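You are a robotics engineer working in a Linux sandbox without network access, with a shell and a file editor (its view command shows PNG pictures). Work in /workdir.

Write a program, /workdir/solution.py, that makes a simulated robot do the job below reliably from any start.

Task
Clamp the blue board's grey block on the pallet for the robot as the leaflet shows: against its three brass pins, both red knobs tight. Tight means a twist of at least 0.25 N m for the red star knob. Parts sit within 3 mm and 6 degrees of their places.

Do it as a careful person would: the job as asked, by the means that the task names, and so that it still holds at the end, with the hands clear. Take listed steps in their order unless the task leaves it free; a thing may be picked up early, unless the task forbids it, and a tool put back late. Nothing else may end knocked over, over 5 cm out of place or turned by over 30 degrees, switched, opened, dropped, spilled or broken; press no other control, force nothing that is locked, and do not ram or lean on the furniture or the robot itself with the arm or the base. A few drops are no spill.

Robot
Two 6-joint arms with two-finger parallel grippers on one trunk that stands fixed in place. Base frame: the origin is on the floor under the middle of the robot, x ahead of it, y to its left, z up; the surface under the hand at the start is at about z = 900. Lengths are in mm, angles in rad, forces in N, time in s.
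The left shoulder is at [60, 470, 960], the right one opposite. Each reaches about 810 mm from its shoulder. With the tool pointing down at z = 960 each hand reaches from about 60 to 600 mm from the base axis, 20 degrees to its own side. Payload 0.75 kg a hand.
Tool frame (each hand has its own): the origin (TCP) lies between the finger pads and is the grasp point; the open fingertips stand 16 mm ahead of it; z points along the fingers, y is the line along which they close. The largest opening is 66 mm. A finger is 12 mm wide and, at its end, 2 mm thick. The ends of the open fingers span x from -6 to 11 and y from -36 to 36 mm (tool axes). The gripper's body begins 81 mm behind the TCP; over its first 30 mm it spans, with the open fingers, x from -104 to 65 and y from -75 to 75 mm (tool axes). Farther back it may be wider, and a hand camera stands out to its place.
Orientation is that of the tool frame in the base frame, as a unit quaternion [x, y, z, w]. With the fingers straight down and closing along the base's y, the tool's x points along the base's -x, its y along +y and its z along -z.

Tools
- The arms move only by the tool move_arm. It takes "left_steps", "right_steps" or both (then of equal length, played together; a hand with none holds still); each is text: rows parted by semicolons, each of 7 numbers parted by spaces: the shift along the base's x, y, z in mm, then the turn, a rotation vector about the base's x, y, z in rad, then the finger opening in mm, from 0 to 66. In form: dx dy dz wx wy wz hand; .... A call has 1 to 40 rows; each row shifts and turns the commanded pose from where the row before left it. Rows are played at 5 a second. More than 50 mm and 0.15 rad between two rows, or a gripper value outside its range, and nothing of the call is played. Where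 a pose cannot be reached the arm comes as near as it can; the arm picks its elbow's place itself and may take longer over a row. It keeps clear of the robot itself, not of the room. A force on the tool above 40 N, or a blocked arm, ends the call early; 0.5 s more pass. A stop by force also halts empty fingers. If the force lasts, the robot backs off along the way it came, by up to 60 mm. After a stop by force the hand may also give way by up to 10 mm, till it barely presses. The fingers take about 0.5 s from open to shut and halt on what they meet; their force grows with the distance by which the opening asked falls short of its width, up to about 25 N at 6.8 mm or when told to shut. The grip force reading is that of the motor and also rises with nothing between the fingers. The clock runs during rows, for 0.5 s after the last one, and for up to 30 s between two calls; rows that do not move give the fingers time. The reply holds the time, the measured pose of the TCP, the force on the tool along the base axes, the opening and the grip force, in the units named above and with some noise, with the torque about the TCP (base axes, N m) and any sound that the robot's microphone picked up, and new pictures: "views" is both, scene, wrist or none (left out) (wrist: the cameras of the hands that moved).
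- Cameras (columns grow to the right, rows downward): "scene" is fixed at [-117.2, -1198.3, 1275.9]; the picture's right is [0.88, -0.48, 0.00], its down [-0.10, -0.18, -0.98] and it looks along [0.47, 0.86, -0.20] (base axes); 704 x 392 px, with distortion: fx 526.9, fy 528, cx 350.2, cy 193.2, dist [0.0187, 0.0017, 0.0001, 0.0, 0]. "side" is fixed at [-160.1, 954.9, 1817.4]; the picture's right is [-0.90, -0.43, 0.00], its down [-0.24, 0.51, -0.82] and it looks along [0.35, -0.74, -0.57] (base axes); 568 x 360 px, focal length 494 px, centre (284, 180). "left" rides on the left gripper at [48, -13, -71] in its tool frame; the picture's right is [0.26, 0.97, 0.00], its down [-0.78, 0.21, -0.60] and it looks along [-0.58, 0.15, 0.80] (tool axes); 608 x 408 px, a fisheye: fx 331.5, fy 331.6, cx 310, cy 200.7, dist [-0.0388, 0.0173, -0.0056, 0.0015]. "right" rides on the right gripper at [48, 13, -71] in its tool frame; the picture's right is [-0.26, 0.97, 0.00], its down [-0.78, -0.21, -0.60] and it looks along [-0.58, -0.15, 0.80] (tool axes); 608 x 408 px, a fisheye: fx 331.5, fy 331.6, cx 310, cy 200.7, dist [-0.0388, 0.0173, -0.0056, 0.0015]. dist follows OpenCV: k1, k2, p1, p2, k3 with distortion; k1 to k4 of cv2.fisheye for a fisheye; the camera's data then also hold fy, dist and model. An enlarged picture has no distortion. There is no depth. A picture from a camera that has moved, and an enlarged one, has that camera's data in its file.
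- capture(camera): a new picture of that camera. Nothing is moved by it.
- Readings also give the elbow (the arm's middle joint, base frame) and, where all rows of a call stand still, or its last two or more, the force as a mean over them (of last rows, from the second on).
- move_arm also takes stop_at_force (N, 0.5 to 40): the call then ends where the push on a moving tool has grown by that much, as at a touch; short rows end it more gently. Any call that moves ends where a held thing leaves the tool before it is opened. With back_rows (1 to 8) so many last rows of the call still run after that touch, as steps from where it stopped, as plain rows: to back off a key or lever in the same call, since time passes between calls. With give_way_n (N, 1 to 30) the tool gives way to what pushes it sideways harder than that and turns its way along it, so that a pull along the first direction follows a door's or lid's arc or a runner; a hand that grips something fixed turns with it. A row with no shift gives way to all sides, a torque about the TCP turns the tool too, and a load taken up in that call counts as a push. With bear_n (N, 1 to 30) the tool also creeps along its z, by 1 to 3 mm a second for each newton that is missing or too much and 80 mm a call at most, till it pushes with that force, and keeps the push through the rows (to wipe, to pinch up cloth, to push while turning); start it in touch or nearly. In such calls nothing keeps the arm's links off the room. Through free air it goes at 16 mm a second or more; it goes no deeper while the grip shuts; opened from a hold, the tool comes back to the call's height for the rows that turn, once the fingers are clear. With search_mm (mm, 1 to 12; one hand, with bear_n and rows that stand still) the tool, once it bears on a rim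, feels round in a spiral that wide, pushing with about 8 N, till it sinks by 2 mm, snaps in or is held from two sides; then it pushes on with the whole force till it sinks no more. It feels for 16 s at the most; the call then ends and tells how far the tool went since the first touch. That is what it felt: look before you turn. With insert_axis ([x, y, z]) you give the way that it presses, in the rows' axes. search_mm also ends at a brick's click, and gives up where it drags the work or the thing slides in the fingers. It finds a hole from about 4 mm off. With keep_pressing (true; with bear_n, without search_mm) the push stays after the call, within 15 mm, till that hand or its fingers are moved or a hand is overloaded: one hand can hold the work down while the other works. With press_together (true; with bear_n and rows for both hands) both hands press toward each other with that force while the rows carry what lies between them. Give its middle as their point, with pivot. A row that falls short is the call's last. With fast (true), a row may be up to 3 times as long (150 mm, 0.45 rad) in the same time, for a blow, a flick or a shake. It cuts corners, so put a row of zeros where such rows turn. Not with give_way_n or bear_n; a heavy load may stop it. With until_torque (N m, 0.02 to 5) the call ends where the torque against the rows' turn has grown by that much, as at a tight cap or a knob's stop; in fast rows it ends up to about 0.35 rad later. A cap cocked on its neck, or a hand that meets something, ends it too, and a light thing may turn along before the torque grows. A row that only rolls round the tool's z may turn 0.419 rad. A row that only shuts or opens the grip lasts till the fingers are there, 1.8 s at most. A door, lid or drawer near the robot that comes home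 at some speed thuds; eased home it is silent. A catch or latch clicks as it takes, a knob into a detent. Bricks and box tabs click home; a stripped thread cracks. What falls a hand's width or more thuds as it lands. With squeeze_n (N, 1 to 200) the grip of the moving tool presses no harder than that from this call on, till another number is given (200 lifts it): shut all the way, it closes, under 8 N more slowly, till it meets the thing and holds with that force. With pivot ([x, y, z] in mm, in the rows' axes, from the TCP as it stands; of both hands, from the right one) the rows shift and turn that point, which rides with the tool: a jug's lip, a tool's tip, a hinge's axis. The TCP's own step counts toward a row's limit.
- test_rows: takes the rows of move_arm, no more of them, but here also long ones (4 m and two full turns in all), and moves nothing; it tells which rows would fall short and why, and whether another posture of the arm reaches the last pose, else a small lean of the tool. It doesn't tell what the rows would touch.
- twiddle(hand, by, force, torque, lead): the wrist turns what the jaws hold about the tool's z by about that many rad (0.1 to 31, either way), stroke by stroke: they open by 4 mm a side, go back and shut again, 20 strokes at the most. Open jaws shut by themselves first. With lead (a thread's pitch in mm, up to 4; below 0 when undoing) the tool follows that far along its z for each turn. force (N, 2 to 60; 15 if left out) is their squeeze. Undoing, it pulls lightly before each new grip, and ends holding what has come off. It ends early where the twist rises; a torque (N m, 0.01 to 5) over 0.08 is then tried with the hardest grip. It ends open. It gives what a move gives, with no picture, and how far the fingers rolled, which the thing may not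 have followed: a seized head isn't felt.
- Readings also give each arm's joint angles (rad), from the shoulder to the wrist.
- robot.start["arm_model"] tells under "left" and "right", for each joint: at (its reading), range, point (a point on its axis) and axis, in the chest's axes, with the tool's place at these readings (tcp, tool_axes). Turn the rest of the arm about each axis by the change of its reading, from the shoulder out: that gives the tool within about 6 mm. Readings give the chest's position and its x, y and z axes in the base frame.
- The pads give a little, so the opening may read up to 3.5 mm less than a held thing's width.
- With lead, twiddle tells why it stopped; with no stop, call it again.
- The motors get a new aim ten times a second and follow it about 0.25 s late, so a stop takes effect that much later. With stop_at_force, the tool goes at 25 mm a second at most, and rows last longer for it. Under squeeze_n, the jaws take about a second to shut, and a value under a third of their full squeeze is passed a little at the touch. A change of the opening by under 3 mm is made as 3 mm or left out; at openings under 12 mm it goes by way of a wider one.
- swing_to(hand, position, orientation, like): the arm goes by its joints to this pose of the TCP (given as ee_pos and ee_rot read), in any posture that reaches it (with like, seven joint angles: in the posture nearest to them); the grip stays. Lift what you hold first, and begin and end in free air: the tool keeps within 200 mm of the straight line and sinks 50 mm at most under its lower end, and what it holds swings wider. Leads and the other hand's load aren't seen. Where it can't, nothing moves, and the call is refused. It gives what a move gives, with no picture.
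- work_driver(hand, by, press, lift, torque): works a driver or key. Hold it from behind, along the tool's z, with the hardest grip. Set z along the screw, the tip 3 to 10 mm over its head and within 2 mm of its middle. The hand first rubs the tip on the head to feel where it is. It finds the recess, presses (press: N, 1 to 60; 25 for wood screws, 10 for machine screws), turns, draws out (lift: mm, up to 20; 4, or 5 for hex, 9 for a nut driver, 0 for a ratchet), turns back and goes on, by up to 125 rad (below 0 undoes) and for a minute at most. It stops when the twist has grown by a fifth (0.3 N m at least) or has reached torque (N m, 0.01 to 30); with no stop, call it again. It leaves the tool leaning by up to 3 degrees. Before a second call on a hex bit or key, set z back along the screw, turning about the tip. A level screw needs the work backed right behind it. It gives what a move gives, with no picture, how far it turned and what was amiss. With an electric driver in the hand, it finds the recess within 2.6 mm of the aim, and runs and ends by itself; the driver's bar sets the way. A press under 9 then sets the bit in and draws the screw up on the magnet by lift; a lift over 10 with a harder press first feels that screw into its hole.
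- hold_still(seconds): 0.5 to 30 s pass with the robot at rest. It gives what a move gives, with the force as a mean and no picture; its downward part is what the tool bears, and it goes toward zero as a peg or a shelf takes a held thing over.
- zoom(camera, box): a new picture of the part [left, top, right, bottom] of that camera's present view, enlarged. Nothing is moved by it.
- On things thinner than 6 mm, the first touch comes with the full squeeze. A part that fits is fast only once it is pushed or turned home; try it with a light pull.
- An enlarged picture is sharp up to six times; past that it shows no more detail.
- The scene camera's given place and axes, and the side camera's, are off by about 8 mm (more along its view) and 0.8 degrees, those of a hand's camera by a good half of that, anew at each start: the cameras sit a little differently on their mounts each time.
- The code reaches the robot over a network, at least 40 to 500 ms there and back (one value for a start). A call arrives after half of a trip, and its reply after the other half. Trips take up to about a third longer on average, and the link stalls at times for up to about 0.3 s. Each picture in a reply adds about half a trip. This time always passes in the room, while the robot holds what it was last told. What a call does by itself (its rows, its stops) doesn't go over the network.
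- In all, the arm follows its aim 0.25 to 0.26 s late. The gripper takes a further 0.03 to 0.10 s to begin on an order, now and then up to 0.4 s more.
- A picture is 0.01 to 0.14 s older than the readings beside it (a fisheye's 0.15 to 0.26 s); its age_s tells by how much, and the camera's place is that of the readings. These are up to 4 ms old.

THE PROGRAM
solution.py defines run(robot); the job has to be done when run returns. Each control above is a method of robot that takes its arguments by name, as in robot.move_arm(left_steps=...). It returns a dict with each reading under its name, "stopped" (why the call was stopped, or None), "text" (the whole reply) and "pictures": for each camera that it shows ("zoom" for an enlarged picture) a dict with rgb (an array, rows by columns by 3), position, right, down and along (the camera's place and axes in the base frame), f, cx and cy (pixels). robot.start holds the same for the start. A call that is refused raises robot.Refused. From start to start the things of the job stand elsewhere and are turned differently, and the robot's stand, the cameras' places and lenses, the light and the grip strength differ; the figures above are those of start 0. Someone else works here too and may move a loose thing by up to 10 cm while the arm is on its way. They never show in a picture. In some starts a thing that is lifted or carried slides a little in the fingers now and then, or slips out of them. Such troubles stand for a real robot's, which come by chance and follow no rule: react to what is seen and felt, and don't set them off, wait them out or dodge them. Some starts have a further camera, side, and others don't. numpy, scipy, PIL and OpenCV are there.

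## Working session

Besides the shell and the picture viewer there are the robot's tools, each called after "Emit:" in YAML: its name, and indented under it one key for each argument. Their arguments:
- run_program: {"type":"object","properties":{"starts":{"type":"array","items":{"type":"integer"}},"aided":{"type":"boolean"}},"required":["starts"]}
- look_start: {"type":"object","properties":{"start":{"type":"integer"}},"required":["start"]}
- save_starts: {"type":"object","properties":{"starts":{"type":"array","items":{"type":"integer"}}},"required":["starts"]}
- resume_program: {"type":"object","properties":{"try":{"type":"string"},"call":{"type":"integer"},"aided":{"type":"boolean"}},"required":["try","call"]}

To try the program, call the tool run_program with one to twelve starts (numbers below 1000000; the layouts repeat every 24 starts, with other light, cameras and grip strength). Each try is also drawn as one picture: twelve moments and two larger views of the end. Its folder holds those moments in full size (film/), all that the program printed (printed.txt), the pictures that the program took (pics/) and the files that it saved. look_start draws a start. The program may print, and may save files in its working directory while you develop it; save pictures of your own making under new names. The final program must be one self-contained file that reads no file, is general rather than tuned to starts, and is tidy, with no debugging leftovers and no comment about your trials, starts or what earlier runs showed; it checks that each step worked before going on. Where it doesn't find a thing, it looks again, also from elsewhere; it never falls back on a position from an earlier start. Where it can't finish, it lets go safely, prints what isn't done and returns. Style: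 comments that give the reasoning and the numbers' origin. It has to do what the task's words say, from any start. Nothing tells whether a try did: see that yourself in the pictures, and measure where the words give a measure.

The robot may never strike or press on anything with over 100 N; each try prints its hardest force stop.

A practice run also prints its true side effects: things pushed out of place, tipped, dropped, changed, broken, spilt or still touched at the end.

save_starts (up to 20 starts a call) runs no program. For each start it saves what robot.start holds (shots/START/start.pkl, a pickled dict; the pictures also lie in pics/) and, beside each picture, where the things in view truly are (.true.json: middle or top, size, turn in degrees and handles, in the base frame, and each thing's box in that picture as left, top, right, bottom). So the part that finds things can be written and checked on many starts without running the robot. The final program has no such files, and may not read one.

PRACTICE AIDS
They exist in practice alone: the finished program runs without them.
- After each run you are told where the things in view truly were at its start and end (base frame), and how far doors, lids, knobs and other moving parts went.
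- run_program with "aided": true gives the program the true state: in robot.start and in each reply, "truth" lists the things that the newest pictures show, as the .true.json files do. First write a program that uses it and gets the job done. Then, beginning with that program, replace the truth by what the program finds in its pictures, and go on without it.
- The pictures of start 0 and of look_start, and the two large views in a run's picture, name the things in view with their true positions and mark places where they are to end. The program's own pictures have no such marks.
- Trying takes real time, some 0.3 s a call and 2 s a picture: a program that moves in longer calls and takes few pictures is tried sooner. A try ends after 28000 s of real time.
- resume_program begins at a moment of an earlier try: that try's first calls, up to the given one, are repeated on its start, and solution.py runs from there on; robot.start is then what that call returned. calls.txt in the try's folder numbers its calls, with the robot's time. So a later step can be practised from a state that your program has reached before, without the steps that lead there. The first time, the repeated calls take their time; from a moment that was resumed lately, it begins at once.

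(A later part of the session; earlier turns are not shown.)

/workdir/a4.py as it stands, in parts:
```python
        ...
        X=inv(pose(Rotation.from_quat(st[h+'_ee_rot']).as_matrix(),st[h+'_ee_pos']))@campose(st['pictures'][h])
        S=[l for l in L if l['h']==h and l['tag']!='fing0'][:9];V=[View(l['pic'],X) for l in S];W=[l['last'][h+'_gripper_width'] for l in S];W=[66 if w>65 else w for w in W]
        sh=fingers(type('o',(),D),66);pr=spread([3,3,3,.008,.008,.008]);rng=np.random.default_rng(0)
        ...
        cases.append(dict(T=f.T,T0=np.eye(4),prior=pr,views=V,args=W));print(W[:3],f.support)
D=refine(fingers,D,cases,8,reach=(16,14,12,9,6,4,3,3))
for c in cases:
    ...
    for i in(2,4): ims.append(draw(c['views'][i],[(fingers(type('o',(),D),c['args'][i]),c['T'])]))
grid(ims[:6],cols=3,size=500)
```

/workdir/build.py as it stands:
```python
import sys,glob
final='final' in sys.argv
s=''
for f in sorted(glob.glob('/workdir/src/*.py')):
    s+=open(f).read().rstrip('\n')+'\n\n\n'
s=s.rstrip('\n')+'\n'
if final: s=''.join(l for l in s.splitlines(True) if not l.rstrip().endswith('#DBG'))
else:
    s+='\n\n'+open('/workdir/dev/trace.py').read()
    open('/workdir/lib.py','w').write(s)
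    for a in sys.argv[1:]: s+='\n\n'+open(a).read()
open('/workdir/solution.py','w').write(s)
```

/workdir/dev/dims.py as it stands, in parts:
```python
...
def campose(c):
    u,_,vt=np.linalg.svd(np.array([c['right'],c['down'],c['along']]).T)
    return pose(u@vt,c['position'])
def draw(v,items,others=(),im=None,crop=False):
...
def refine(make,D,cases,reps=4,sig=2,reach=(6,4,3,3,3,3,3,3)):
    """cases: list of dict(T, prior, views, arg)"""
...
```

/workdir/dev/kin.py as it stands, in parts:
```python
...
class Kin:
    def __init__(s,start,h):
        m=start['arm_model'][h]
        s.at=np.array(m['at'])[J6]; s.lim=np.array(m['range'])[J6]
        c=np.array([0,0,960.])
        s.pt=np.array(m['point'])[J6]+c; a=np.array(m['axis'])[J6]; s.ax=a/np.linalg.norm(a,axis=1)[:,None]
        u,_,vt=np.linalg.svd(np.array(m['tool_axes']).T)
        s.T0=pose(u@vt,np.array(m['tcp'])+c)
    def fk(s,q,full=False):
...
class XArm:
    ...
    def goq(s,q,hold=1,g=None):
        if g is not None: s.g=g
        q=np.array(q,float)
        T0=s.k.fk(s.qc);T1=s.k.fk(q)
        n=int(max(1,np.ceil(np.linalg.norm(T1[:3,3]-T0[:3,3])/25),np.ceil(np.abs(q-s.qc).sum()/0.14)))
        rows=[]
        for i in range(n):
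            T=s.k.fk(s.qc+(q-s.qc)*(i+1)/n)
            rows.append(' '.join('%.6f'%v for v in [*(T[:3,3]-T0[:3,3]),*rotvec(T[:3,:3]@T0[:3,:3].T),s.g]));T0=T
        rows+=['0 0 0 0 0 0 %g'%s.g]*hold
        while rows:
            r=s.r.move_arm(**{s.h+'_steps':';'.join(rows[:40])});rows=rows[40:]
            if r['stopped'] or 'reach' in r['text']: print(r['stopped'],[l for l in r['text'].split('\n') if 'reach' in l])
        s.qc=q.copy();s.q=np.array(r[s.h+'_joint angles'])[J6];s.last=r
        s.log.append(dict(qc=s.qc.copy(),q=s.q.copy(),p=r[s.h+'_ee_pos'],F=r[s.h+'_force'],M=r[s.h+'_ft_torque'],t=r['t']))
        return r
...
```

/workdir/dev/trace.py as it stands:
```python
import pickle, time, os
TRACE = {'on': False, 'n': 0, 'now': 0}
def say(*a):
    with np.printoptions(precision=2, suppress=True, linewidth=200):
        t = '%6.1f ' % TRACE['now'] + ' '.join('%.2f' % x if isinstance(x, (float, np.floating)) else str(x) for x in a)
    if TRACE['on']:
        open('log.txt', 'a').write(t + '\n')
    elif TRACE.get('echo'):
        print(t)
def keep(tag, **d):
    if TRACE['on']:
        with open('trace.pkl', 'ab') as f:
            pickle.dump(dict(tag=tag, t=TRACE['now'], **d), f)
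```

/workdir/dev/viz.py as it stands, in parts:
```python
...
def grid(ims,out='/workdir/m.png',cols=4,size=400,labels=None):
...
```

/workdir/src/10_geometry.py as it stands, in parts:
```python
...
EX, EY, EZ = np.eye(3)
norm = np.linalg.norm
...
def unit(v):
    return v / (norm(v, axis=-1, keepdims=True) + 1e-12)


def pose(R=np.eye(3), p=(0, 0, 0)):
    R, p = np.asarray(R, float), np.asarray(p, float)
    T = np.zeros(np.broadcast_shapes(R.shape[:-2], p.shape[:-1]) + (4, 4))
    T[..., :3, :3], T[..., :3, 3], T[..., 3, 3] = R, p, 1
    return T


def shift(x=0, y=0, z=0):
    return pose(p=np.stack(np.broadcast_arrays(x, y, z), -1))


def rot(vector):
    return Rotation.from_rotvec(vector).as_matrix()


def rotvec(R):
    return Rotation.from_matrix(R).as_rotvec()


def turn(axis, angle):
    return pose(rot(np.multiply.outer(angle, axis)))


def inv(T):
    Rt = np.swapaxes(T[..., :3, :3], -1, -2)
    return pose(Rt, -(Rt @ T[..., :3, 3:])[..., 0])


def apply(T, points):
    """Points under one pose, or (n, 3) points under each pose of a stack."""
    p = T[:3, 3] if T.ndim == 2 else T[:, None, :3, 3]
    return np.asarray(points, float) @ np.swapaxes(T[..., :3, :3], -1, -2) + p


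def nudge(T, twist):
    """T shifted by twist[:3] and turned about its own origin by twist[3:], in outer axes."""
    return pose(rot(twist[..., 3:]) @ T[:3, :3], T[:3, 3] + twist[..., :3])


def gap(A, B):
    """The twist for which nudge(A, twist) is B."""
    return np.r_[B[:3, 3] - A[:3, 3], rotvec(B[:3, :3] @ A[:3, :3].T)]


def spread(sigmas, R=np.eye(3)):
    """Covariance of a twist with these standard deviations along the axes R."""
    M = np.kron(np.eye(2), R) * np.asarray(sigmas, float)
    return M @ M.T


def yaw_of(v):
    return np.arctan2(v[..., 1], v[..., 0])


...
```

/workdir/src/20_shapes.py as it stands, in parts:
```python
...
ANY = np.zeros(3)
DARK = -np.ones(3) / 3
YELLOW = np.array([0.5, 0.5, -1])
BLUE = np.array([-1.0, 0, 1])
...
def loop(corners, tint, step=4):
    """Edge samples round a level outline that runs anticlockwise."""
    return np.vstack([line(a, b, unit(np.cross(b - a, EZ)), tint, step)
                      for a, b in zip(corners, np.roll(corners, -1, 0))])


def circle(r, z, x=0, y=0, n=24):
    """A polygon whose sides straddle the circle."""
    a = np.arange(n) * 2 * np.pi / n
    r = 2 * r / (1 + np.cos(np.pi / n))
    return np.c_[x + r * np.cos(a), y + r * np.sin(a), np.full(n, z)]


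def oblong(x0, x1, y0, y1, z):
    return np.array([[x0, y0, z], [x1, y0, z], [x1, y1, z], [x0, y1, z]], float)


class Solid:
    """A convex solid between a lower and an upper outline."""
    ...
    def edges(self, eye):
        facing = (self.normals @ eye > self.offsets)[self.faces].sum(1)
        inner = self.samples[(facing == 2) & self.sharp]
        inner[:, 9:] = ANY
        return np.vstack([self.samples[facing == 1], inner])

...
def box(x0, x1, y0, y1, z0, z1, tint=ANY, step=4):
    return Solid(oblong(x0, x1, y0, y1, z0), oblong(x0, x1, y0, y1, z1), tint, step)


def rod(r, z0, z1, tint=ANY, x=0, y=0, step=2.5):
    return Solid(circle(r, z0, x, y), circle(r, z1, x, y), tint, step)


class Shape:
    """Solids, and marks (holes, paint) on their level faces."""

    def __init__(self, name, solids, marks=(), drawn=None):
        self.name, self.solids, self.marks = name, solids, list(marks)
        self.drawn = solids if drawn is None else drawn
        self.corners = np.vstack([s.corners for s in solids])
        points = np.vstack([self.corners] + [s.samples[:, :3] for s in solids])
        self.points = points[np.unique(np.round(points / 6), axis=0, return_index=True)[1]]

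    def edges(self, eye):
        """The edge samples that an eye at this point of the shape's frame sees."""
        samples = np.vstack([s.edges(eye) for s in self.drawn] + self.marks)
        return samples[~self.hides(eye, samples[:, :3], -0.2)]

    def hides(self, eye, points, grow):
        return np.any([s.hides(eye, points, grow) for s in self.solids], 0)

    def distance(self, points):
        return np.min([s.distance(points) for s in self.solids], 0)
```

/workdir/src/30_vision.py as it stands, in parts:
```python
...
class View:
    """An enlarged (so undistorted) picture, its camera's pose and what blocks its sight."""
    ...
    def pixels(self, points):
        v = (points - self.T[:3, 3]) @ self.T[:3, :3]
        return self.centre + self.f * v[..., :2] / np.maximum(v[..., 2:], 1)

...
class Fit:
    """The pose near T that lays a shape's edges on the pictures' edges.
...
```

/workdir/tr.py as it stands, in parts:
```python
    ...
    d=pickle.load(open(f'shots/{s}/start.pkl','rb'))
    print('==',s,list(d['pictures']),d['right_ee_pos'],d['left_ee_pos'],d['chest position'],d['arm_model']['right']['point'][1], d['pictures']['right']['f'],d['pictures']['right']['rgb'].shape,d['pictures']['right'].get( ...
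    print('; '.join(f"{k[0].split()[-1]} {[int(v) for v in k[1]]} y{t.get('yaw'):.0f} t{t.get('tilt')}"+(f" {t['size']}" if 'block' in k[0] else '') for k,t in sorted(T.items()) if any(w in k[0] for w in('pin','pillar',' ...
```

View /workdir/m.png

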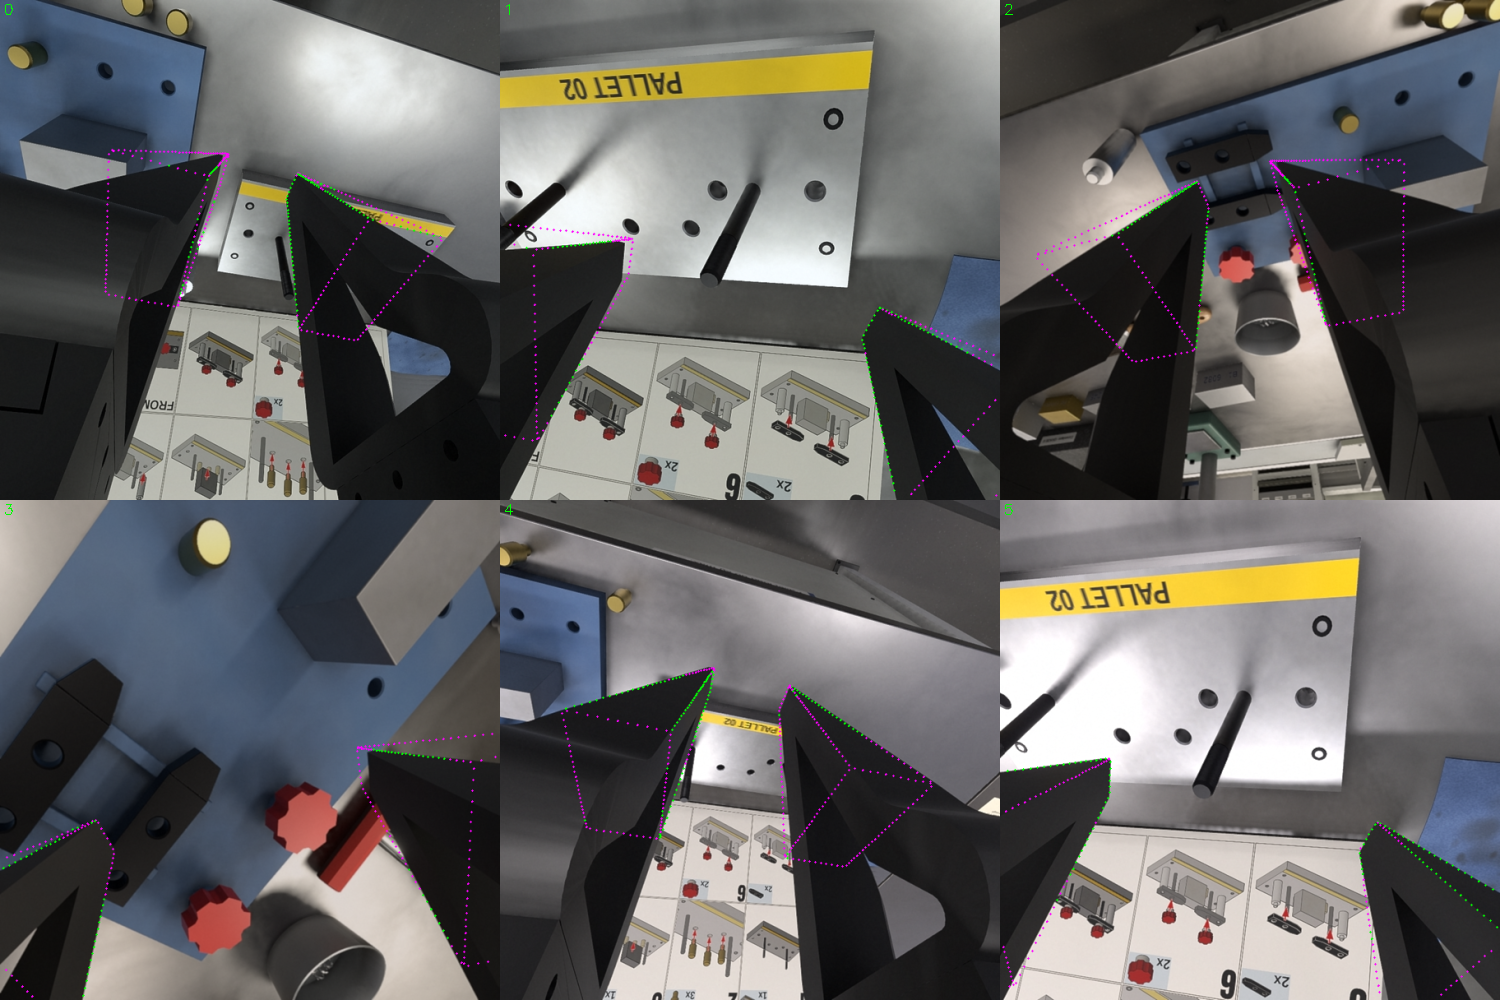

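```bash
cd /workdir; cat > a1.py <<'E'
from dev.dims import *
st,L=pickle.load(open(f'runs/005_start7/log.pkl','rb'))
ims=[]
for i in(0,2):
    im=(255*(L[i]['pic']['rgb']/255)**.45).astype(np.uint8);ims.append(im[150:450,0:600]);print(L[i]['pic']['f'])
grid(ims,cols=1,size=1200)
E
python3 a1.py
```

```text
366.0
366.0
```

View /workdir/m.png

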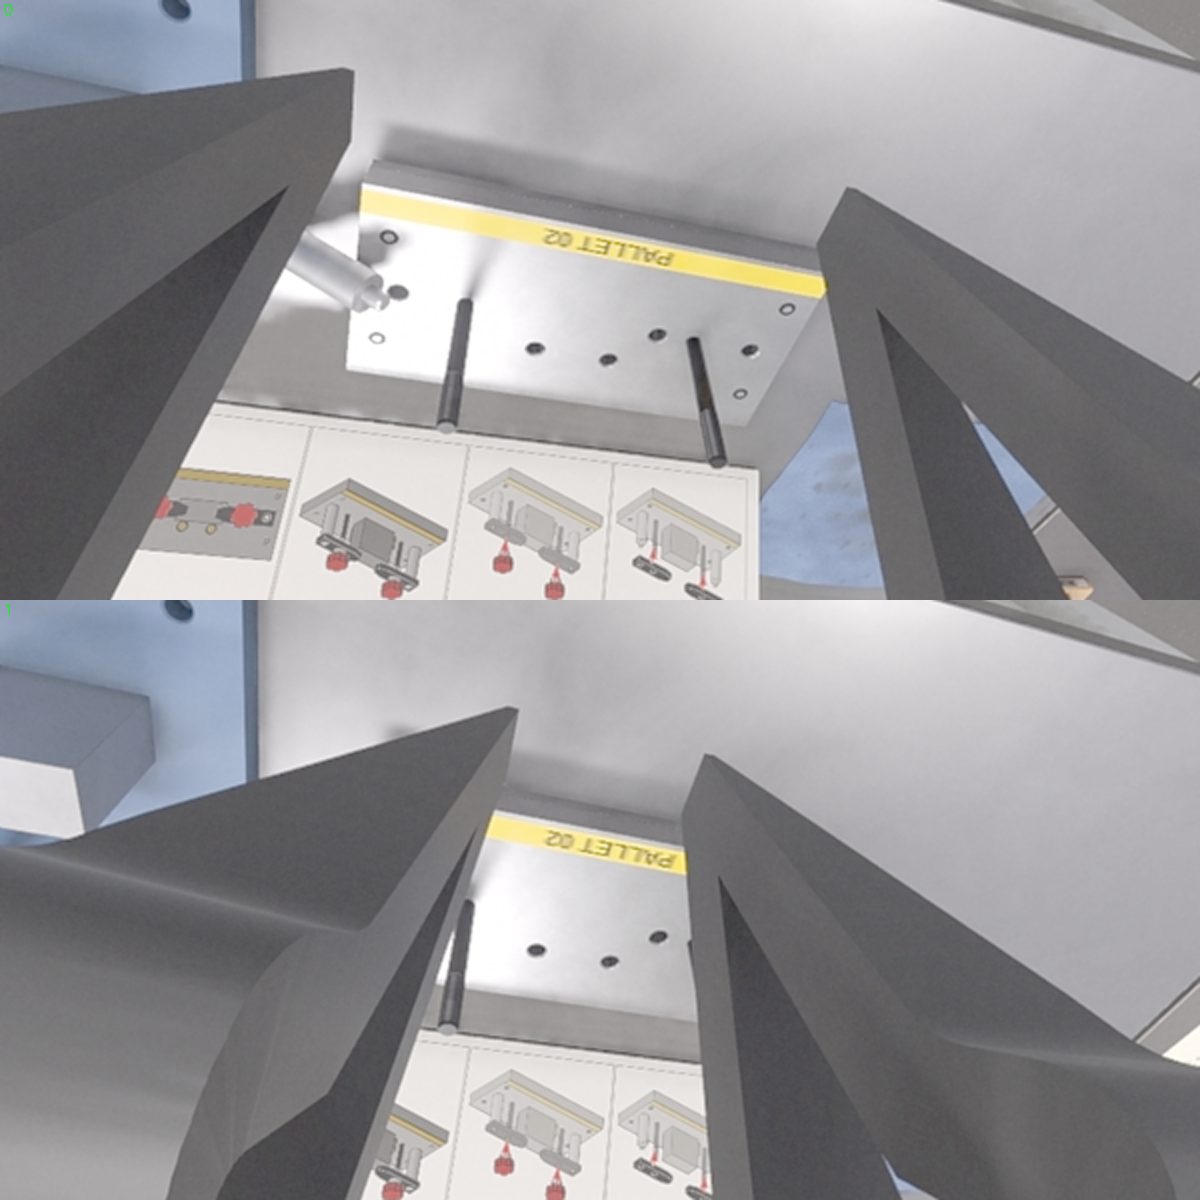

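```bash
cd /workdir; cat > a1.py <<'E'
from dev.dims import *
from scipy.optimize import least_squares
st,L=pickle.load(open(f'runs/005_start7/log.pkl','rb'));h='left'
X=inv(pose(Rotation.from_quat(st[h+'_ee_rot']).as_matrix(),st[h+'_ee_pos']))@campose(st['pictures'][h])
X=X@pose(rot(np.array([3.2,6.5,-3])/1000),[.8,-2.1,-.9])
v=View(L[0]['pic'],X)
O=[(66,-1,[(354,71),(344,68),(351,140),(0,114),(108,600)]),(66,1,[(848,187),(857,190),(818,243),(1200,386),(886,600)]),(25.1,-1,[(518,109),(508,107),(502,172),(100,239),(345,600)]),(25.1,1,[(706,154),(716,156),(682,212),(1100,416),(697,400)])]
x0=np.array([0,1.5,3.6,19,-2.5,9,-20,17,16,0,0,0,0,0,0.])
def res(x):
    a0,b0,a1,b1,xa,xb,x2,x3,zt=x[:9];T=nudge(np.eye(4),x[9:]*[1,1,1,.002,.002,.002]);r=[]
    for w,s,U in O:
        U=(np.array(U)-.5)/2+[0,150];u=v.pixels(apply(T,[[xb,s*(w/2+a0),zt],[xb,s*(w/2+b0),zt],[xa,s*(w/2+a0),zt],[x3,s*(w/2+b1),-25],[x2,s*(w/2+a1),-25]]))
        r+=list((u[:3]-U[:3]).ravel())
        for i,j in((1,3),(2,4)): d=unit(u[j]-u[i]);e=U[j]-u[i];r.append(d[0]*e[1]-d[1]*e[0])
    return np.r_[r,(x-x0)[:9]/10,x[9:]]
s=least_squares(res,x0);print(s.x,s.fun)
E
python3 a1.py
```

```text
[  0.25   1.56   5.55  17.11  -0.19   9.53 -17.98  19.2   16.92   0.07   1.14   0.     0.92   0.02  -1.86] [ 0.36 -0.48 -0.09 -0.28 -0.38 -0.77 -0.61 -1.5  -0.48  0.42 -0.63 -0.04 -0.39  0.14 -0.67 -1.5   0.01  0.06 -0.07 -0.15  1.25  0.54  0.17  1.1   0.51  0.17  0.15  0.28  0.91  0.67  0.22  1.03  0.02  0.01  0.19 -0.19
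  0.23  0.05  0.2   0.22  0.09  0.07  1.14  0.    0.92  0.02 -1.86]
```

```bash
cd /workdir; sed -i 's/^D=dict(a0=0.*/D=dict(a0=.25,b0=1.56,a1=5.5,b1=17.1,x0=-.2,x1=9.5,x2=-18,x3=19.2,zt=16.9)/; s/reach=(16,14,12,9,6,4,3,3)/reach=(9,7,6,5,4,4,3,3)/; s/grid(ims\[:6\],cols=3,size=500)/grid(ims[:3],cols=3,size=500)/;s/^    return Shape(.f.,S)/    for s in S:\n        k=s.samples[:,2]>-24;s.samples=s.samples[k];s.faces=s.faces[k];s.sharp=s.sharp[k]\&False\n    return Shape("f",S)/' a4.py; python3 a4.py
```

```text
[66, 44.9, 25.0] 0.9611111111111111
[66, 44.9, 25.0] 0.896971624533926
[66, 45.1, 25.0] 0.97953216374269
[66, 45.1, 25.0] 0.970116657421127
[66, 45.1, 25.0] 0.9034267912772586
[66, 45.1, 25.0] 0.9541547277936963
0.96 {'a0': 0.06, 'b0': 1.7, 'a1': 4.03, 'b1': 19.95, 'x0': -2.24, 'x1': 7.75, 'x2': -16.67, 'x3': 16.03, 'zt': 16.12}
[-0.33  2.69  5.19  0.38 -0.14  0.51] cam shift [ 0.01 -3.62 -5.21]
[ 0.46 -2.32 -1.71  0.06 -0.11 -0.15] cam shift [-0.63  2.37  1.61]
[-0.76  0.28 -0.14  0.11 -0.15 -0.16] cam shift [ 0.61 -0.27  0.03]
[-2.74  1.48 -0.91 -0.51  0.24 -0.27] cam shift [ 2.97 -0.63  1.23]
[ 2.2  -2.15 -4.21  0.04  0.03  0.41] cam shift [-2.25  1.78  4.24]
[ 1.02 -2.54  1.82 -0.15 -0.1   0.49] cam shift [-1.02  2.33 -1.86]
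```

View /workdir/m.png

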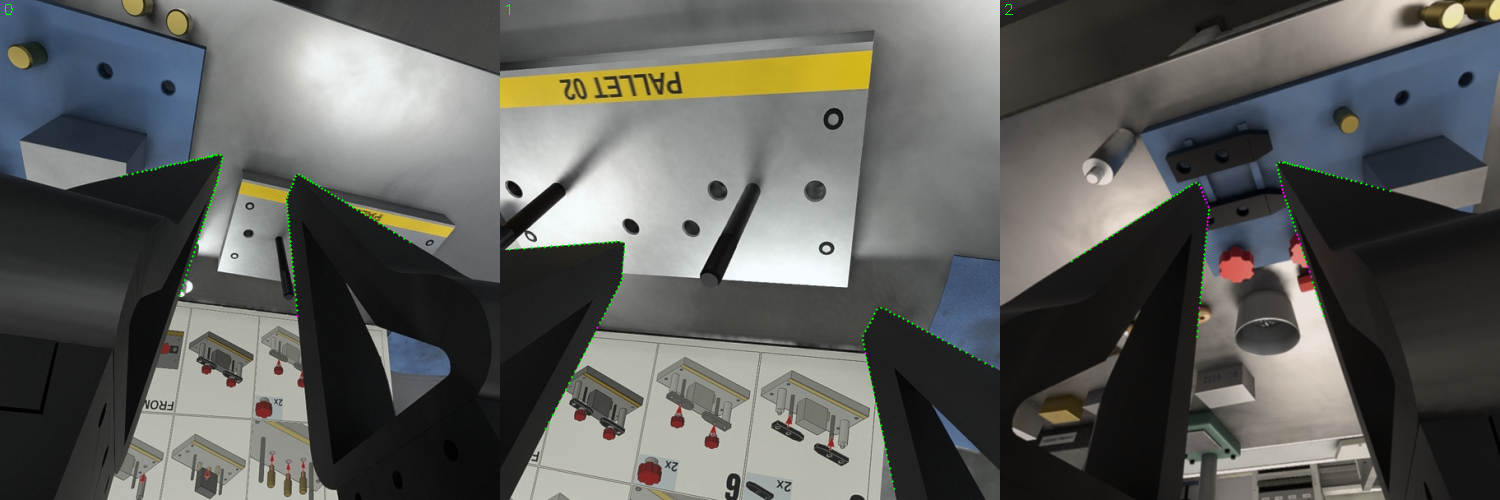

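```bash
cd /workdir; cat > a5.py <<'E'
from dev.dims import *
import kin
def board(d,_=None):
    return Shape('board',[box(-95,95,-150,150,-d.h,0,BLUE,6)]+[box(d.rx0,d.rx1,y-d.rw,y+d.rw,0,d.rh,ANY,6) for y in(d.ry0,d.ry1)],[loop(circle(d.hr,0,x,y,16),DARK) for x,y in[(d.px,d.py0),(d.px,d.py1),(d.px,d.py2),(d.qx,d.qy0),(d.qx,d.qy1)]])
DB=dict(h=20,rx0=-80,rx1=18,rw=3,rh=7,ry0=-112,ry1=-65,hr=5.5,px=-60,py0=25,py1=75,py2=125,qx=60,qy0=60,qy1=120)
O=lambda D:type('o',(),D)
def relock(sh,T,v,oth,n=25):
    rng=np.random.default_rng(0);best=None
    for i in range(n):
        T1=v.T@pose(rot(rng.normal(0,.025,3)*[1,1,.3]*(i>0)))@inv(v.T)@T
        f=Fit(sh,T1,spread([10,10,10,.04,.04,.04]),[v],oth,reaches=(20,14,9,5,3))
        if best is None or f.merit>best.merit: best=f
    return best
FING=Shape('f',[Solid(oblong(-25,25,*sorted([s*38,s*62]),-50),oblong(-5,10,*sorted([s*30,s*38]),20)) for s in(1,-1)])
if __name__=='__main__':
  cases=[]
  for s,B,f in((6,(390,-10),'005'),(7,(440,-60),'005'),(4,(390,-110),'005')):
    st,L=pickle.load(open(f'runs/{f}_start{s}/log.pkl','rb'))
    for l in L[24:]:
        v=View(l['pic'],campose(l['pic']));v.hand=[(FING,kin.Kin(st,'right').fk(l['q']))];T=shift(*B,920)
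        oth=[(Shape('b',[box(-17,17,39,111,0,64),box(-75,-49,-131,-39,7,19),box(-15,11,-131,-39,7,19)]),T)]
        f=relock(board(O(DB)),T,v,oth,10);print(s,round(f.support,2),f.seen,end=' | ')
        v.T=inv(f.T)@v.T;v.hand=[(FING,inv(f.T)@v.hand[0][1])]
        if f.support>.45: cases.append(dict(s=s,T=np.eye(4),prior=spread([10,10,10,.04,.04,.04]),views=[v],others=[(oth[0][0],np.eye(4))]))
  DB=refine(board,DB,cases,6,reach=(8,6,4,3,3,3))
  grid([draw(c['views'][0],[(board(O(DB)),c['T'])],c['others']) for c in cases[::7]],cols=3,size=500)
  for c in cases: v=c['views'][0];v.T=inv(c['T'])@v.T;v.hand=[(FING,inv(c['T'])@v.hand[0][1])]
  pickle.dump(cases,open('bviews.pkl','wb'))
E
time python3 a5.py
```

```text
6 0.49 125 | 6 0.53 153 | 6 0.67 173 | 6 0.65 184 | 6 0.58 122 | 6 0.58 127 | 6 0.51 91 | 6 0.7 210 | 6 0.61 170 | 6 0.6 106 | 6 0.42 103 | 6 0.33 132 | 6 0.46 240 | 6 0.87 150 | 7 0.58 180 | 7 0.62 216 | 7 0.63 180 | 7 0.58 101 | 7 0.45 83 | 7 0.62 185 | 7 0.56 209 | 7 0.5 120 | 7 0.57 113 | 7 0.63 168 | 7 0.57 185 | 7 0.74 168 | 7 0.34 160 | 7 0.58 160 | 4 0.6 168 | 4 0.66 210 | 4 0.5 124 | 4 0.65 108 | 4 0.61 119 | 4 0.6 136 | 4 0.42 104 | 4 0.55 138 | 4 0.49 149 | 4 0.69 249 | 4 0.61 182 | 4 0.62 139 | 4 0.76 170 | 4 0.64 165 | 0.65 {'h': 14.04, 'rx0': -79.6, 'rx1': 18.0, 'rw': 2.41, 'rh': 6.84, 'ry0': -111.1, 'ry1': -65.15, 'hr': 5.52, 'px': -59.92, 'py0': 24.85, 'py1': 74.67, 'py2': 124.6, 'qx': 59.84, 'qy0': 59.62, 'qy1': 119.53}
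real	0m10.155s
user	0m9.463s
sys	0m0.887s
```

View /workdir/m.png

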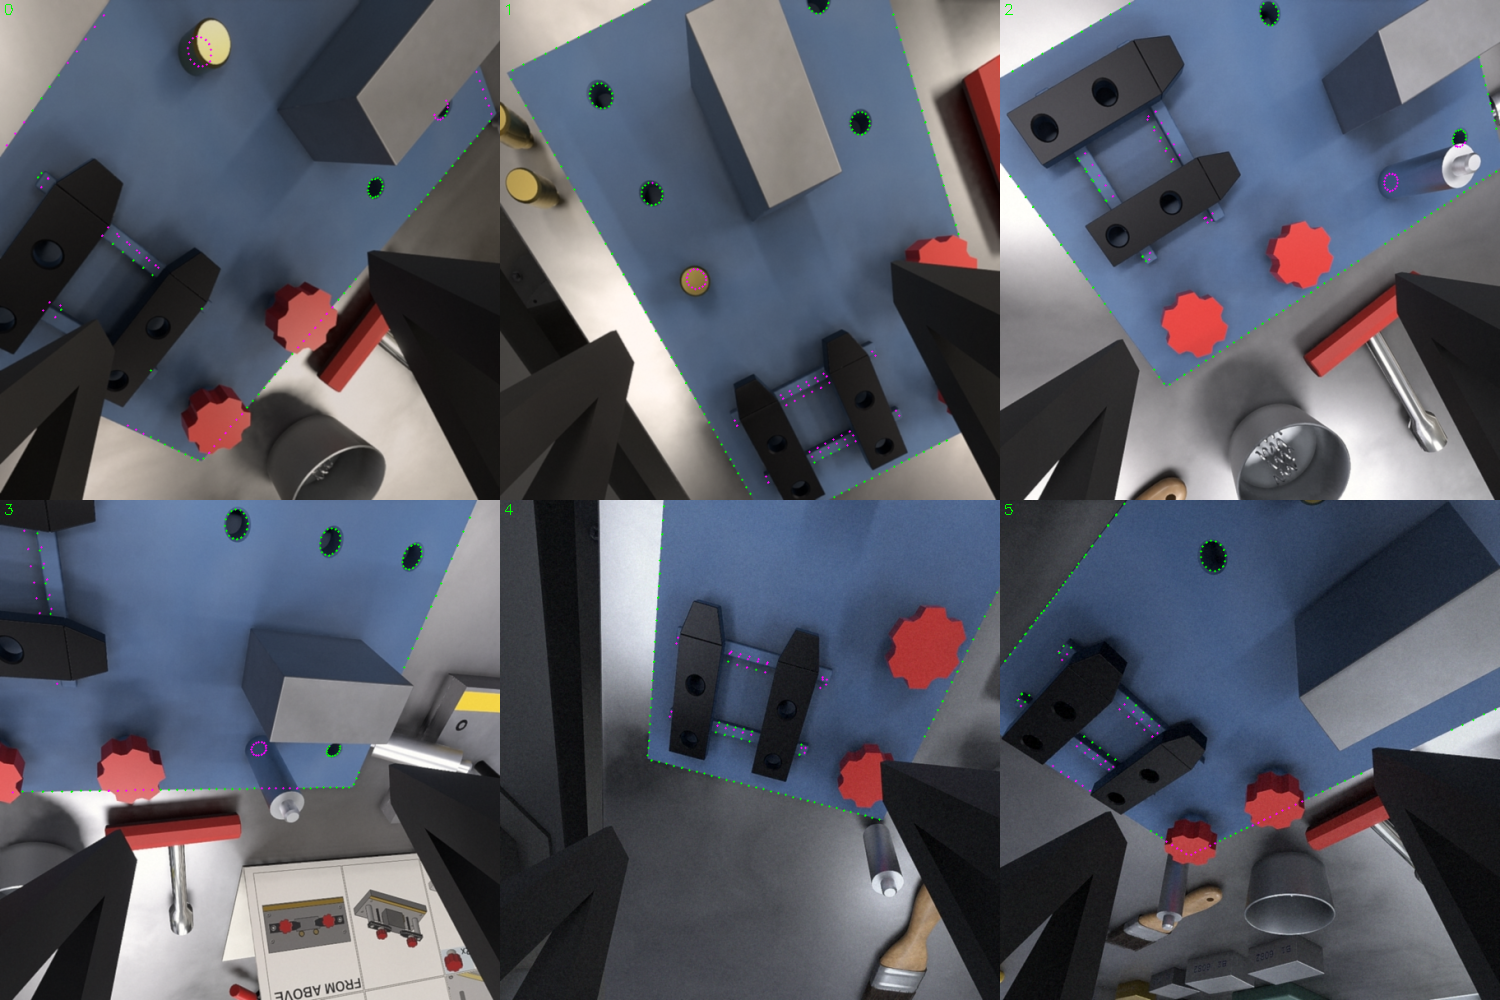

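```bash
cd /workdir; python3 - <<'E'
s=open('src/20_shapes.py').read()
s=s.replace('''    """Solids, and marks (holes, paint) on their level faces."""

    def __init__(self, name, solids, marks=(), drawn=None):
        self.name, self.solids, self.marks = name, solids, list(marks)
        self.drawn = solids if drawn is None else drawn
''','''    """Solids, and marks (holes, paint) on their level faces.

    If other solids give the edges (drawn), slack tells how deep inside these may lie.
    """

    def __init__(self, name, solids, marks=(), drawn=None, slack=0.2):
        self.name, self.solids, self.marks, self.slack = name, solids, list(marks), slack
        self.drawn = solids if drawn is None else drawn
''').replace("samples[:, :3], -0.2)]","samples[:, :3], -self.slack)]")
open('src/20_shapes.py','w').write(s)
E
cat > src/25_things.py <<'E'
# ---------------------------------------------------------------- the things
# The program works in the pallet's frame: origin in the middle of its top, x away
# from the robot, y to the left. Sizes are those of the kit, measured in close-ups.

BENCH = -20.0  # pallet and board are both 20 thick
PIN_HOLES = [(0, 44.4), (25.4, 22), (25.4, -22)]
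PILLAR_HOLES = [(0, 102), (0, -102)]
STUDS = [(0, 66), (0, -66)]
STUD_TOP = 88.0
BOARD_HOLES = [(-60, 25), (-60, 75), (-60, 125), (60, 60), (60, 120)]

STUD_RODS = [rod(4.7, 0, STUD_TOP, DARK, x, y, 5) for x, y in STUDS]
PALLET = Shape(
    "pallet", [box(-65, 65, -125, 125, BENCH, 0)] + STUD_RODS, drawn=STUD_RODS,
    marks=[loop(oblong(-62, -48, -125, 125, 0), YELLOW, 6),
           loop(oblong(-65, 65, -125, 125, 0), ANY, 12)]
    + [loop(circle(6.05, 0, x, y, 16), DARK) for x, y in PIN_HOLES + PILLAR_HOLES]
    + [loop(circle(4.75, 0, x, y, 16), DARK) for x in (-36, 36) for y in (-110, 110)])
BOARD = Shape(
    "board", [box(-95, 95, -150, 150, BENCH, 0)]
    + [box(-80, 18, y - 3, y + 3, 0, 7) for y in (-111, -65)], drawn=[],
    marks=[loop(oblong(-95, 95, -150, 150, 0), BLUE, 5)]
    + [loop(circle(5.3, -0.7, x, y, 16), DARK) for x, y in BOARD_HOLES])


def hand_shape(opening, sight=False):
    """The gripper in the tool frame; for sight, only what its own camera sees."""
    def section(side, x0, x1, inner, outer, z):
        return oblong(x0, x1, *sorted(side * (opening / 2 + y) for y in (inner, outer)), z)

    solids = []
    for side in (1, -1):
        solids += [Solid(section(side, -21.9, 19.1, 5.5, 26.6, -40),
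                         section(side, -2.25, 7.75, 0.05, 1.7, 16.1), DARK, 2.5),
                   Solid(section(side, -29, 28, 7, 28, -78), section(side, -29, 28, 5.5, 28, -40))]
    if not sight:
        # The fingers' rail, the camera, the housing opposite it, the motor and the wrist.
        solids += [box(*size, step=8) for size in (
            (-42, 30, -76, 76, -105, -78), (28, 66, -28, 28, -96, -68),
            (-118, -40, -24, 24, -138, -93), (-45, 32, -38, 38, -235, -100))]
    return Shape("hand", solids, drawn=solids[0:4:2])
E
cat > src/40_arm.py <<'E'
# ---------------------------------------------------------------- the arms

class Arm:
    """One arm: its kinematics, its moves and its camera."""

    def __init__(self, robot, name, calibration):
        self.robot, self.name, self.calibration = robot, name, calibration
        self.side = 1 if name == "left" else -1
        start = robot.start
        model = start["arm_model"][name]
        shoulder, elbow, wrist = np.array(model["point"])[[1, 3, 5]]
        self.upper, self.fore = norm(elbow - shoulder), norm(wrist - elbow)
        self.hand_length = norm(np.array(model["tcp"]) - wrist)
        self.shoulder = shoulder + start["chest position"]
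        # Angles here are those of the straight lines from joint to joint; the upper arm is cranked.
        crank = np.arctan2(60, 300)
        self.limits = np.array(model["range"])[[0, 1, 3, 4, 5, 6]] + [0.1, -0.1]
        self.limits[1:3] += [[crank], [-crank]]
        # A straight elbow or wrist is singular, and the forearm is kept from rolling over.
        self.limits[2, 0], self.limits[4, 0], self.limits[3] = 0.3, 0.3, (-1.9, 1.9)
        self.lens = start["pictures"][name]
        self.note(start)
        axes = np.array([self.lens[k] for k in ("right", "down", "along")]).T
        self.mount = inv(self.read) @ pose(rot(rotvec(axes)), self.lens["position"])
        self.opening = self.width
        self.aim = self.read

    def note(self, reply):
        def value(key):
            return np.array(reply[f"{self.name}_{key}"], float)

        TRACE["now"] = reply["t"]  #DBG
        self.read = pose(Rotation.from_quat(value("ee_rot")).as_matrix(), value("ee_pos"))
        self.force, self.torque = value("force"), value("ft_torque")
        self.width = float(np.clip(value("gripper_width"), 0, 66))
        self.stopped = reply["stopped"]
        self.reply = reply  #DBG

    def forward(self, q):
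        """The tool pose as it is read, for joint angles (or a stack of them)."""
        q = np.moveaxis(q, -1, 0)
        return (shift(*self.shoulder) @ turn(EZ, q[0]) @ turn(EY, q[1]) @ shift(z=self.upper)
                @ turn(EY, q[2]) @ shift(z=self.fore) @ turn(EZ, q[3]) @ turn(EY, q[4])
                @ turn(EZ, q[5]) @ shift(z=self.hand_length))

    def joints(self, T):
        """Elbow-up joint angles for read poses; out of reach, the elbow comes out straight."""
        wrist = T[..., :3, 3] - self.hand_length * T[..., :3, 2] - self.shoulder
        bend = np.arccos(np.clip(((wrist ** 2).sum(-1) - self.upper ** 2 - self.fore ** 2)
                                 / (2 * self.upper * self.fore), -1, 1))
        lean = (np.arctan2(norm(wrist[..., :2], axis=-1), wrist[..., 2])
                - np.arctan2(self.fore * np.sin(bend), self.upper + self.fore * np.cos(bend)))
        W = turn(EY, -lean - bend) @ turn(EZ, -yaw_of(wrist)) @ T
        return np.stack([yaw_of(wrist), lean, bend, np.arctan2(W[..., 1, 2], W[..., 0, 2]),
                         np.arccos(np.clip(W[..., 2, 2], -1, 1)),
                         np.arctan2(W[..., 2, 1], -W[..., 2, 0])], -1)

    def slack(self, q):
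        """How far the joints are from their limits."""
        return np.minimum(q - self.limits[:, 0], self.limits[:, 1] - q).min(-1)

    def tool_at(self, q, state=None):
        """Where the tool truly is, in the pallet's frame, when the joints read q."""
        base, offsets, _ = self.calibration.errors(self, state)
        return base @ self.forward(q + offsets)

    def solve(self, T):
        """The joint readings at which the tool truly is at T."""
        base, offsets, _ = self.calibration.errors(self)
        return self.joints(inv(base) @ T) - offsets

    @property
    def tool(self):
        return self.tool_at(self.joints(self.read))

    @property
    def foot(self):
        return apply(self.calibration.errors(self)[0], self.shoulder)

    def camera(self, state=None):
        return self.tool_at(self.joints(self.read), state) @ self.calibration.errors(self, state)[2]


class Calibration:
    """A Kalman filter for where the board stands and for what the arms' readings get wrong.

    The state: the board's x, y and yaw; then for each arm its base (a twist), six
    joint offsets and the camera's seat on the hand (a twist).
    """

    def __init__(self):
        self.state = np.zeros(39)
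        # The task gives some mm and up to 6 degrees for the hand, 5 mm and half a degree
        # for its camera. Where the robot stands is unknown but common to both arms.
        arm = [6, 6, 6, 0.005, 0.005, 0.005, 0.015, 0.015, 0.015, 0.05, 0.05, 0.03,
               3.5, 3.5, 3.5, 0.008, 0.008, 0.008]
        self.cov = np.diag(np.square([300, 300, 1] + arm + arm))
        for i, sigma in ((3, 300), (4, 300), (5, 15), (8, 0.3)):
            self.cov[np.ix_([i, i + 18], [i, i + 18])] += sigma ** 2
        self.state[[5, 23]] = BENCH - 900

    @staticmethod
    def span(arm):
        return np.arange(18) + (3 if arm.side > 0 else 21)

    def errors(self, arm, state=None):
        x = (self.state if state is None else state)[self.span(arm)]
        return (nudge(shift(*arm.shoulder), x[:6]) @ shift(*-arm.shoulder), x[6:12],
                nudge(arm.mount, x[12:]))

    def board(self, state=None):
        x = self.state if state is None else state
        return shift(x[0], x[1]) @ turn(EZ, x[2])

    def loosen(self, arm, sigma):
        """Play and sag shift the joints a little with each change of posture or load."""
        joints = self.span(arm)[6:12]
        self.cov[joints, joints] += (sigma * np.array([1, 1, 1, 2, 2, 2])) ** 2

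    def expect(self, relation):
        """For a pose that depends on the state: its value, Jacobian and covariance."""
        T = relation(self.state)
        J = np.array([gap(T, relation(self.state + d)) for d in 1e-4 * np.eye(39)]).T / 1e-4
        return T, J, J @ self.cov @ J.T

    def learn(self, relation, T, prior, posterior):
        """Take in that a fit found that pose to be T, narrowing its covariance as given."""
        expected, J, own = self.expect(relation)
        gain = self.cov @ J.T @ np.linalg.inv(prior)
        step = np.zeros(39)
        for _ in range(4):
            step = gain @ (gap(relation(self.state + step), T) + J @ step)
        self.state = self.state + step
        self.cov = self.cov - gain @ (prior - posterior) @ gain.T
        self.cov = (self.cov + self.cov.T) / 2
E
python3 build.py; cat > a6.py <<'E'
from dev.dims import *
class FR:
    def __init__(s,st): s.start=st
def P(sh,T): return (sh,T)
OUT={}
for s,f,Pp,Bp in((6,'005',(460,320),(390,-10)),(7,'005',(510,270),(440,-60)),(4,'005',(460,220),(390,-110)),(3,'006',(460,120),(390,-210))):
    st,L=pickle.load(open(f'runs/{f}_start{s}/log.pkl','rb'));cal=Calibration();A={h:Arm(FR(st),h,cal) for h in('left','right')}
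    cal.state[:2]=np.array(Bp)-Pp;cal.state[[3,21]]=-Pp[0];cal.state[[4,22]]=-Pp[1]
    c0=Calibration().cov
    for i,sg in ((3, 300), (4, 300), (5, 15), (8, 0.3)): cal.cov[np.ix_([i,i+18],[i,i+18])]-=sg**2
    cal.cov[:3,:3]=np.diag([.3,.3,1e-5]);OUT[s]=[];rng=np.random.default_rng(0);seen=set()
    for l in L:
        if 'last' not in l or l['tag']=='fing0': continue
        a=A[l['h']];a.note(l['last']);v=View(l['pic'],np.eye(4));hs=hand_shape(a.width,True);cal.loosen(a,.0007)
        msg=''
        for sh,rel,nz in((hs,lambda x:inv(cal.errors(a,x)[2]),[.1]*3+[.001]*3),(PALLET,lambda x:inv(a.camera(x)),[.3]*3+[.001]*3),(BOARD,lambda x:inv(a.camera(x))@cal.board(x),[.3]*3+[.001]*3))[::1]:
            T,J,C=cal.expect(rel);C=C+spread(nz)
            if len(v.edges(sh,T))<60: continue
            big=np.trace(C[:3,:3])>20
            if big and sh is PALLET and a.name=='right': continue
            f=max((Fit(sh,nudge(T,rng.multivariate_normal(np.zeros(6),C)*(i>0)*.7),C,[v],reaches=(24,14,9,5,3) if big else (9,5,3)) for i in range(20 if big else 1)),key=lambda f:f.merit)
            msg+=f' {sh.name} {f.support:.2f} {f.seen} '+str(np.round(gap(inv(T),inv(f.T))*[1,1,1,57,57,57],1))
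            if f.support>.35: cal.learn(rel,f.T,C,f.cov)
            v.hand=[(hs,inv(cal.errors(a)[2]))]
        if s in(4,) and l['tag']=='view' and len(OUT[s])%2 or s==3 and len(OUT[s])%2: print(s,l['h'][0],msg[msg.index(']')+1:])
        v.T=a.camera();v.hand=[(hs,a.tool)];OUT[s].append((l['tag'],v,l.get('truth')))
    print(cal.state[3:].reshape(2,18)*([1]*3+[57]*9+[1]*3+[57]*3))
pickle.dump(OUT,open('views.pkl','wb'))
E
time python3 a6.py
```

```text
[[-459.05 -320.76 -922.88    0.07    0.54   -0.02   -0.11   -0.38    0.04    0.62    0.54    0.44   -0.13   -3.49   -5.16   -0.33    0.22   -0.49]
 [-468.15 -318.77 -916.15   -0.36   -0.18    0.02    0.17   -0.01    0.57   -0.79   -2.22    1.73   -0.8     2.17    1.52   -0.13    0.24    0.08]]
[[-506.79 -270.95 -923.86    0.25    0.16   -0.08   -0.67    0.09   -0.35    2.12    1.52   -0.87    0.69   -0.05    0.01    0.01    0.1     0.21]
 [-505.87 -267.53 -918.65    0.02    0.17   -0.03   -0.19    0.28   -0.46   -0.31    2.46    0.32    2.93   -1.07    1.04    0.31   -0.15    0.13]]
4 l  pallet 0.84 331 [-1.7  2.5 -0.8 -0.2 -0.5 -0.3]
4 l  pallet 0.75 278 [-0.3  0.6 -0.8 -0.1 -0.1 -0.2]
4 l  pallet 0.87 249 [-0.4 -0.3  0.7 -0.  -0.3  0.1]
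4 l  pallet 0.85 266 [ 0.   0.5 -0.4  0.1  0.1  0. ]
4 l  pallet 0.81 362 [-0.3  0.  -0.2  0.1 -0.1 -0. ]
4 l  pallet 0.86 263 [ 0.2  0.7 -0.8  0.3 -0.   0.1] board 1.00 64 [ 0.3 -1.2  1.4 -0.1 -0.  -0. ]
4 l  pallet 0.88 350 [-0.   0.8 -0.3  0.  -0.2 -0.1] board 1.00 64 [-1.1 -0.5  1.4 -0.1  0.1 -0.1]
4 r  board 0.88 107 [-0.4 -0.1  1.3  0.3 -0.1  0.1]
4 r  board 0.99 90 [-0.2  0.3  0.3  0.2 -0.1  0. ]
4 r  board 0.79 101 [ 0.  -0.2  0.1  0.1  0.  -0.1]
4 r  board 0.86 95 [-0.7 -0.2  0.5 -0.  -0.   0. ]
4 r  pallet 0.71 381 [ 1.2 -0.8 -2.4 -0.6  0.  -0.1] board 0.95 153 [0.3 0.9 1.5 0.1 0.1 0.1]
4 r  board 0.64 100 [ 0.3 -0.2  0.5  0.2 -0.1  0. ]
4 r  board 0.90 82 [ 0.3 -0.1 -0.2 -0.1 -0.1  0. ]
[[-468.02 -220.95 -923.24   -0.1     0.62   -0.04   -0.08   -0.37   -0.14    0.86   -1.97    0.11   -2.38    1.77    4.5    -0.05   -0.01   -0.45]
 [-451.86 -221.57 -919.33    0.      0.62   -0.01   -0.03   -0.32   -0.35    0.87    2.79    1.58   -1.11    2.16   -1.63    0.09    0.11   -0.53]]
3 r Traceback (most recent call last):
  File "/workdir/a6.py", line 25, in <module>
    if s in(4,) and l['tag']=='view' and len(OUT[s])%2 or s==3 and len(OUT[s])%2: print(s,l['h'][0],msg[msg.index(']')+1:])
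                                                                                                        ~~~~~~~~~^^^^^
ValueError: substring not found

real	0m12.004s
user	0m11.580s
sys	0m0.592s
```

```bash
cd /workdir; sed -i '/if s in(4,) and/d' a6.py; python3 a6.py >/dev/null; cat > a7.py <<'E'
from dev.dims import *
OUT=pickle.load(open('views.pkl','rb'))
def both(d,B):
    m=[loop(oblong(-95,95,-150,150,d.bz),BLUE,5)]+[loop(circle(d.hr,d.bz+d.hz,x,y,16),DARK) for x,y in BOARD_HOLES]
    for e in m: e[:,:2]+=np.array(B)+[d.bx,d.by]
    R=[rod(4.7,0,d.sz,DARK,x,y,5) for x,y in STUDS]
    return Shape('x',R,PALLET.marks+m)
cases=[dict(T=np.eye(4),prior=spread([3]*3+[.01]*3),views=[v],args=[(-70,-330)]) for s in OUT for tag,v,t in OUT[s] if tag not in('fing45','fing25')]
refine(both,dict(bz=0,bx=0,by=0,hr=5.3,hz=-.7,sz=88),cases,5)
E
python3 a7.py
```

```text
0.76 {'bz': -4.13, 'bx': -0.08, 'by': 0.34, 'hr': 5.51, 'hz': -0.55, 'sz': 86.01}
```

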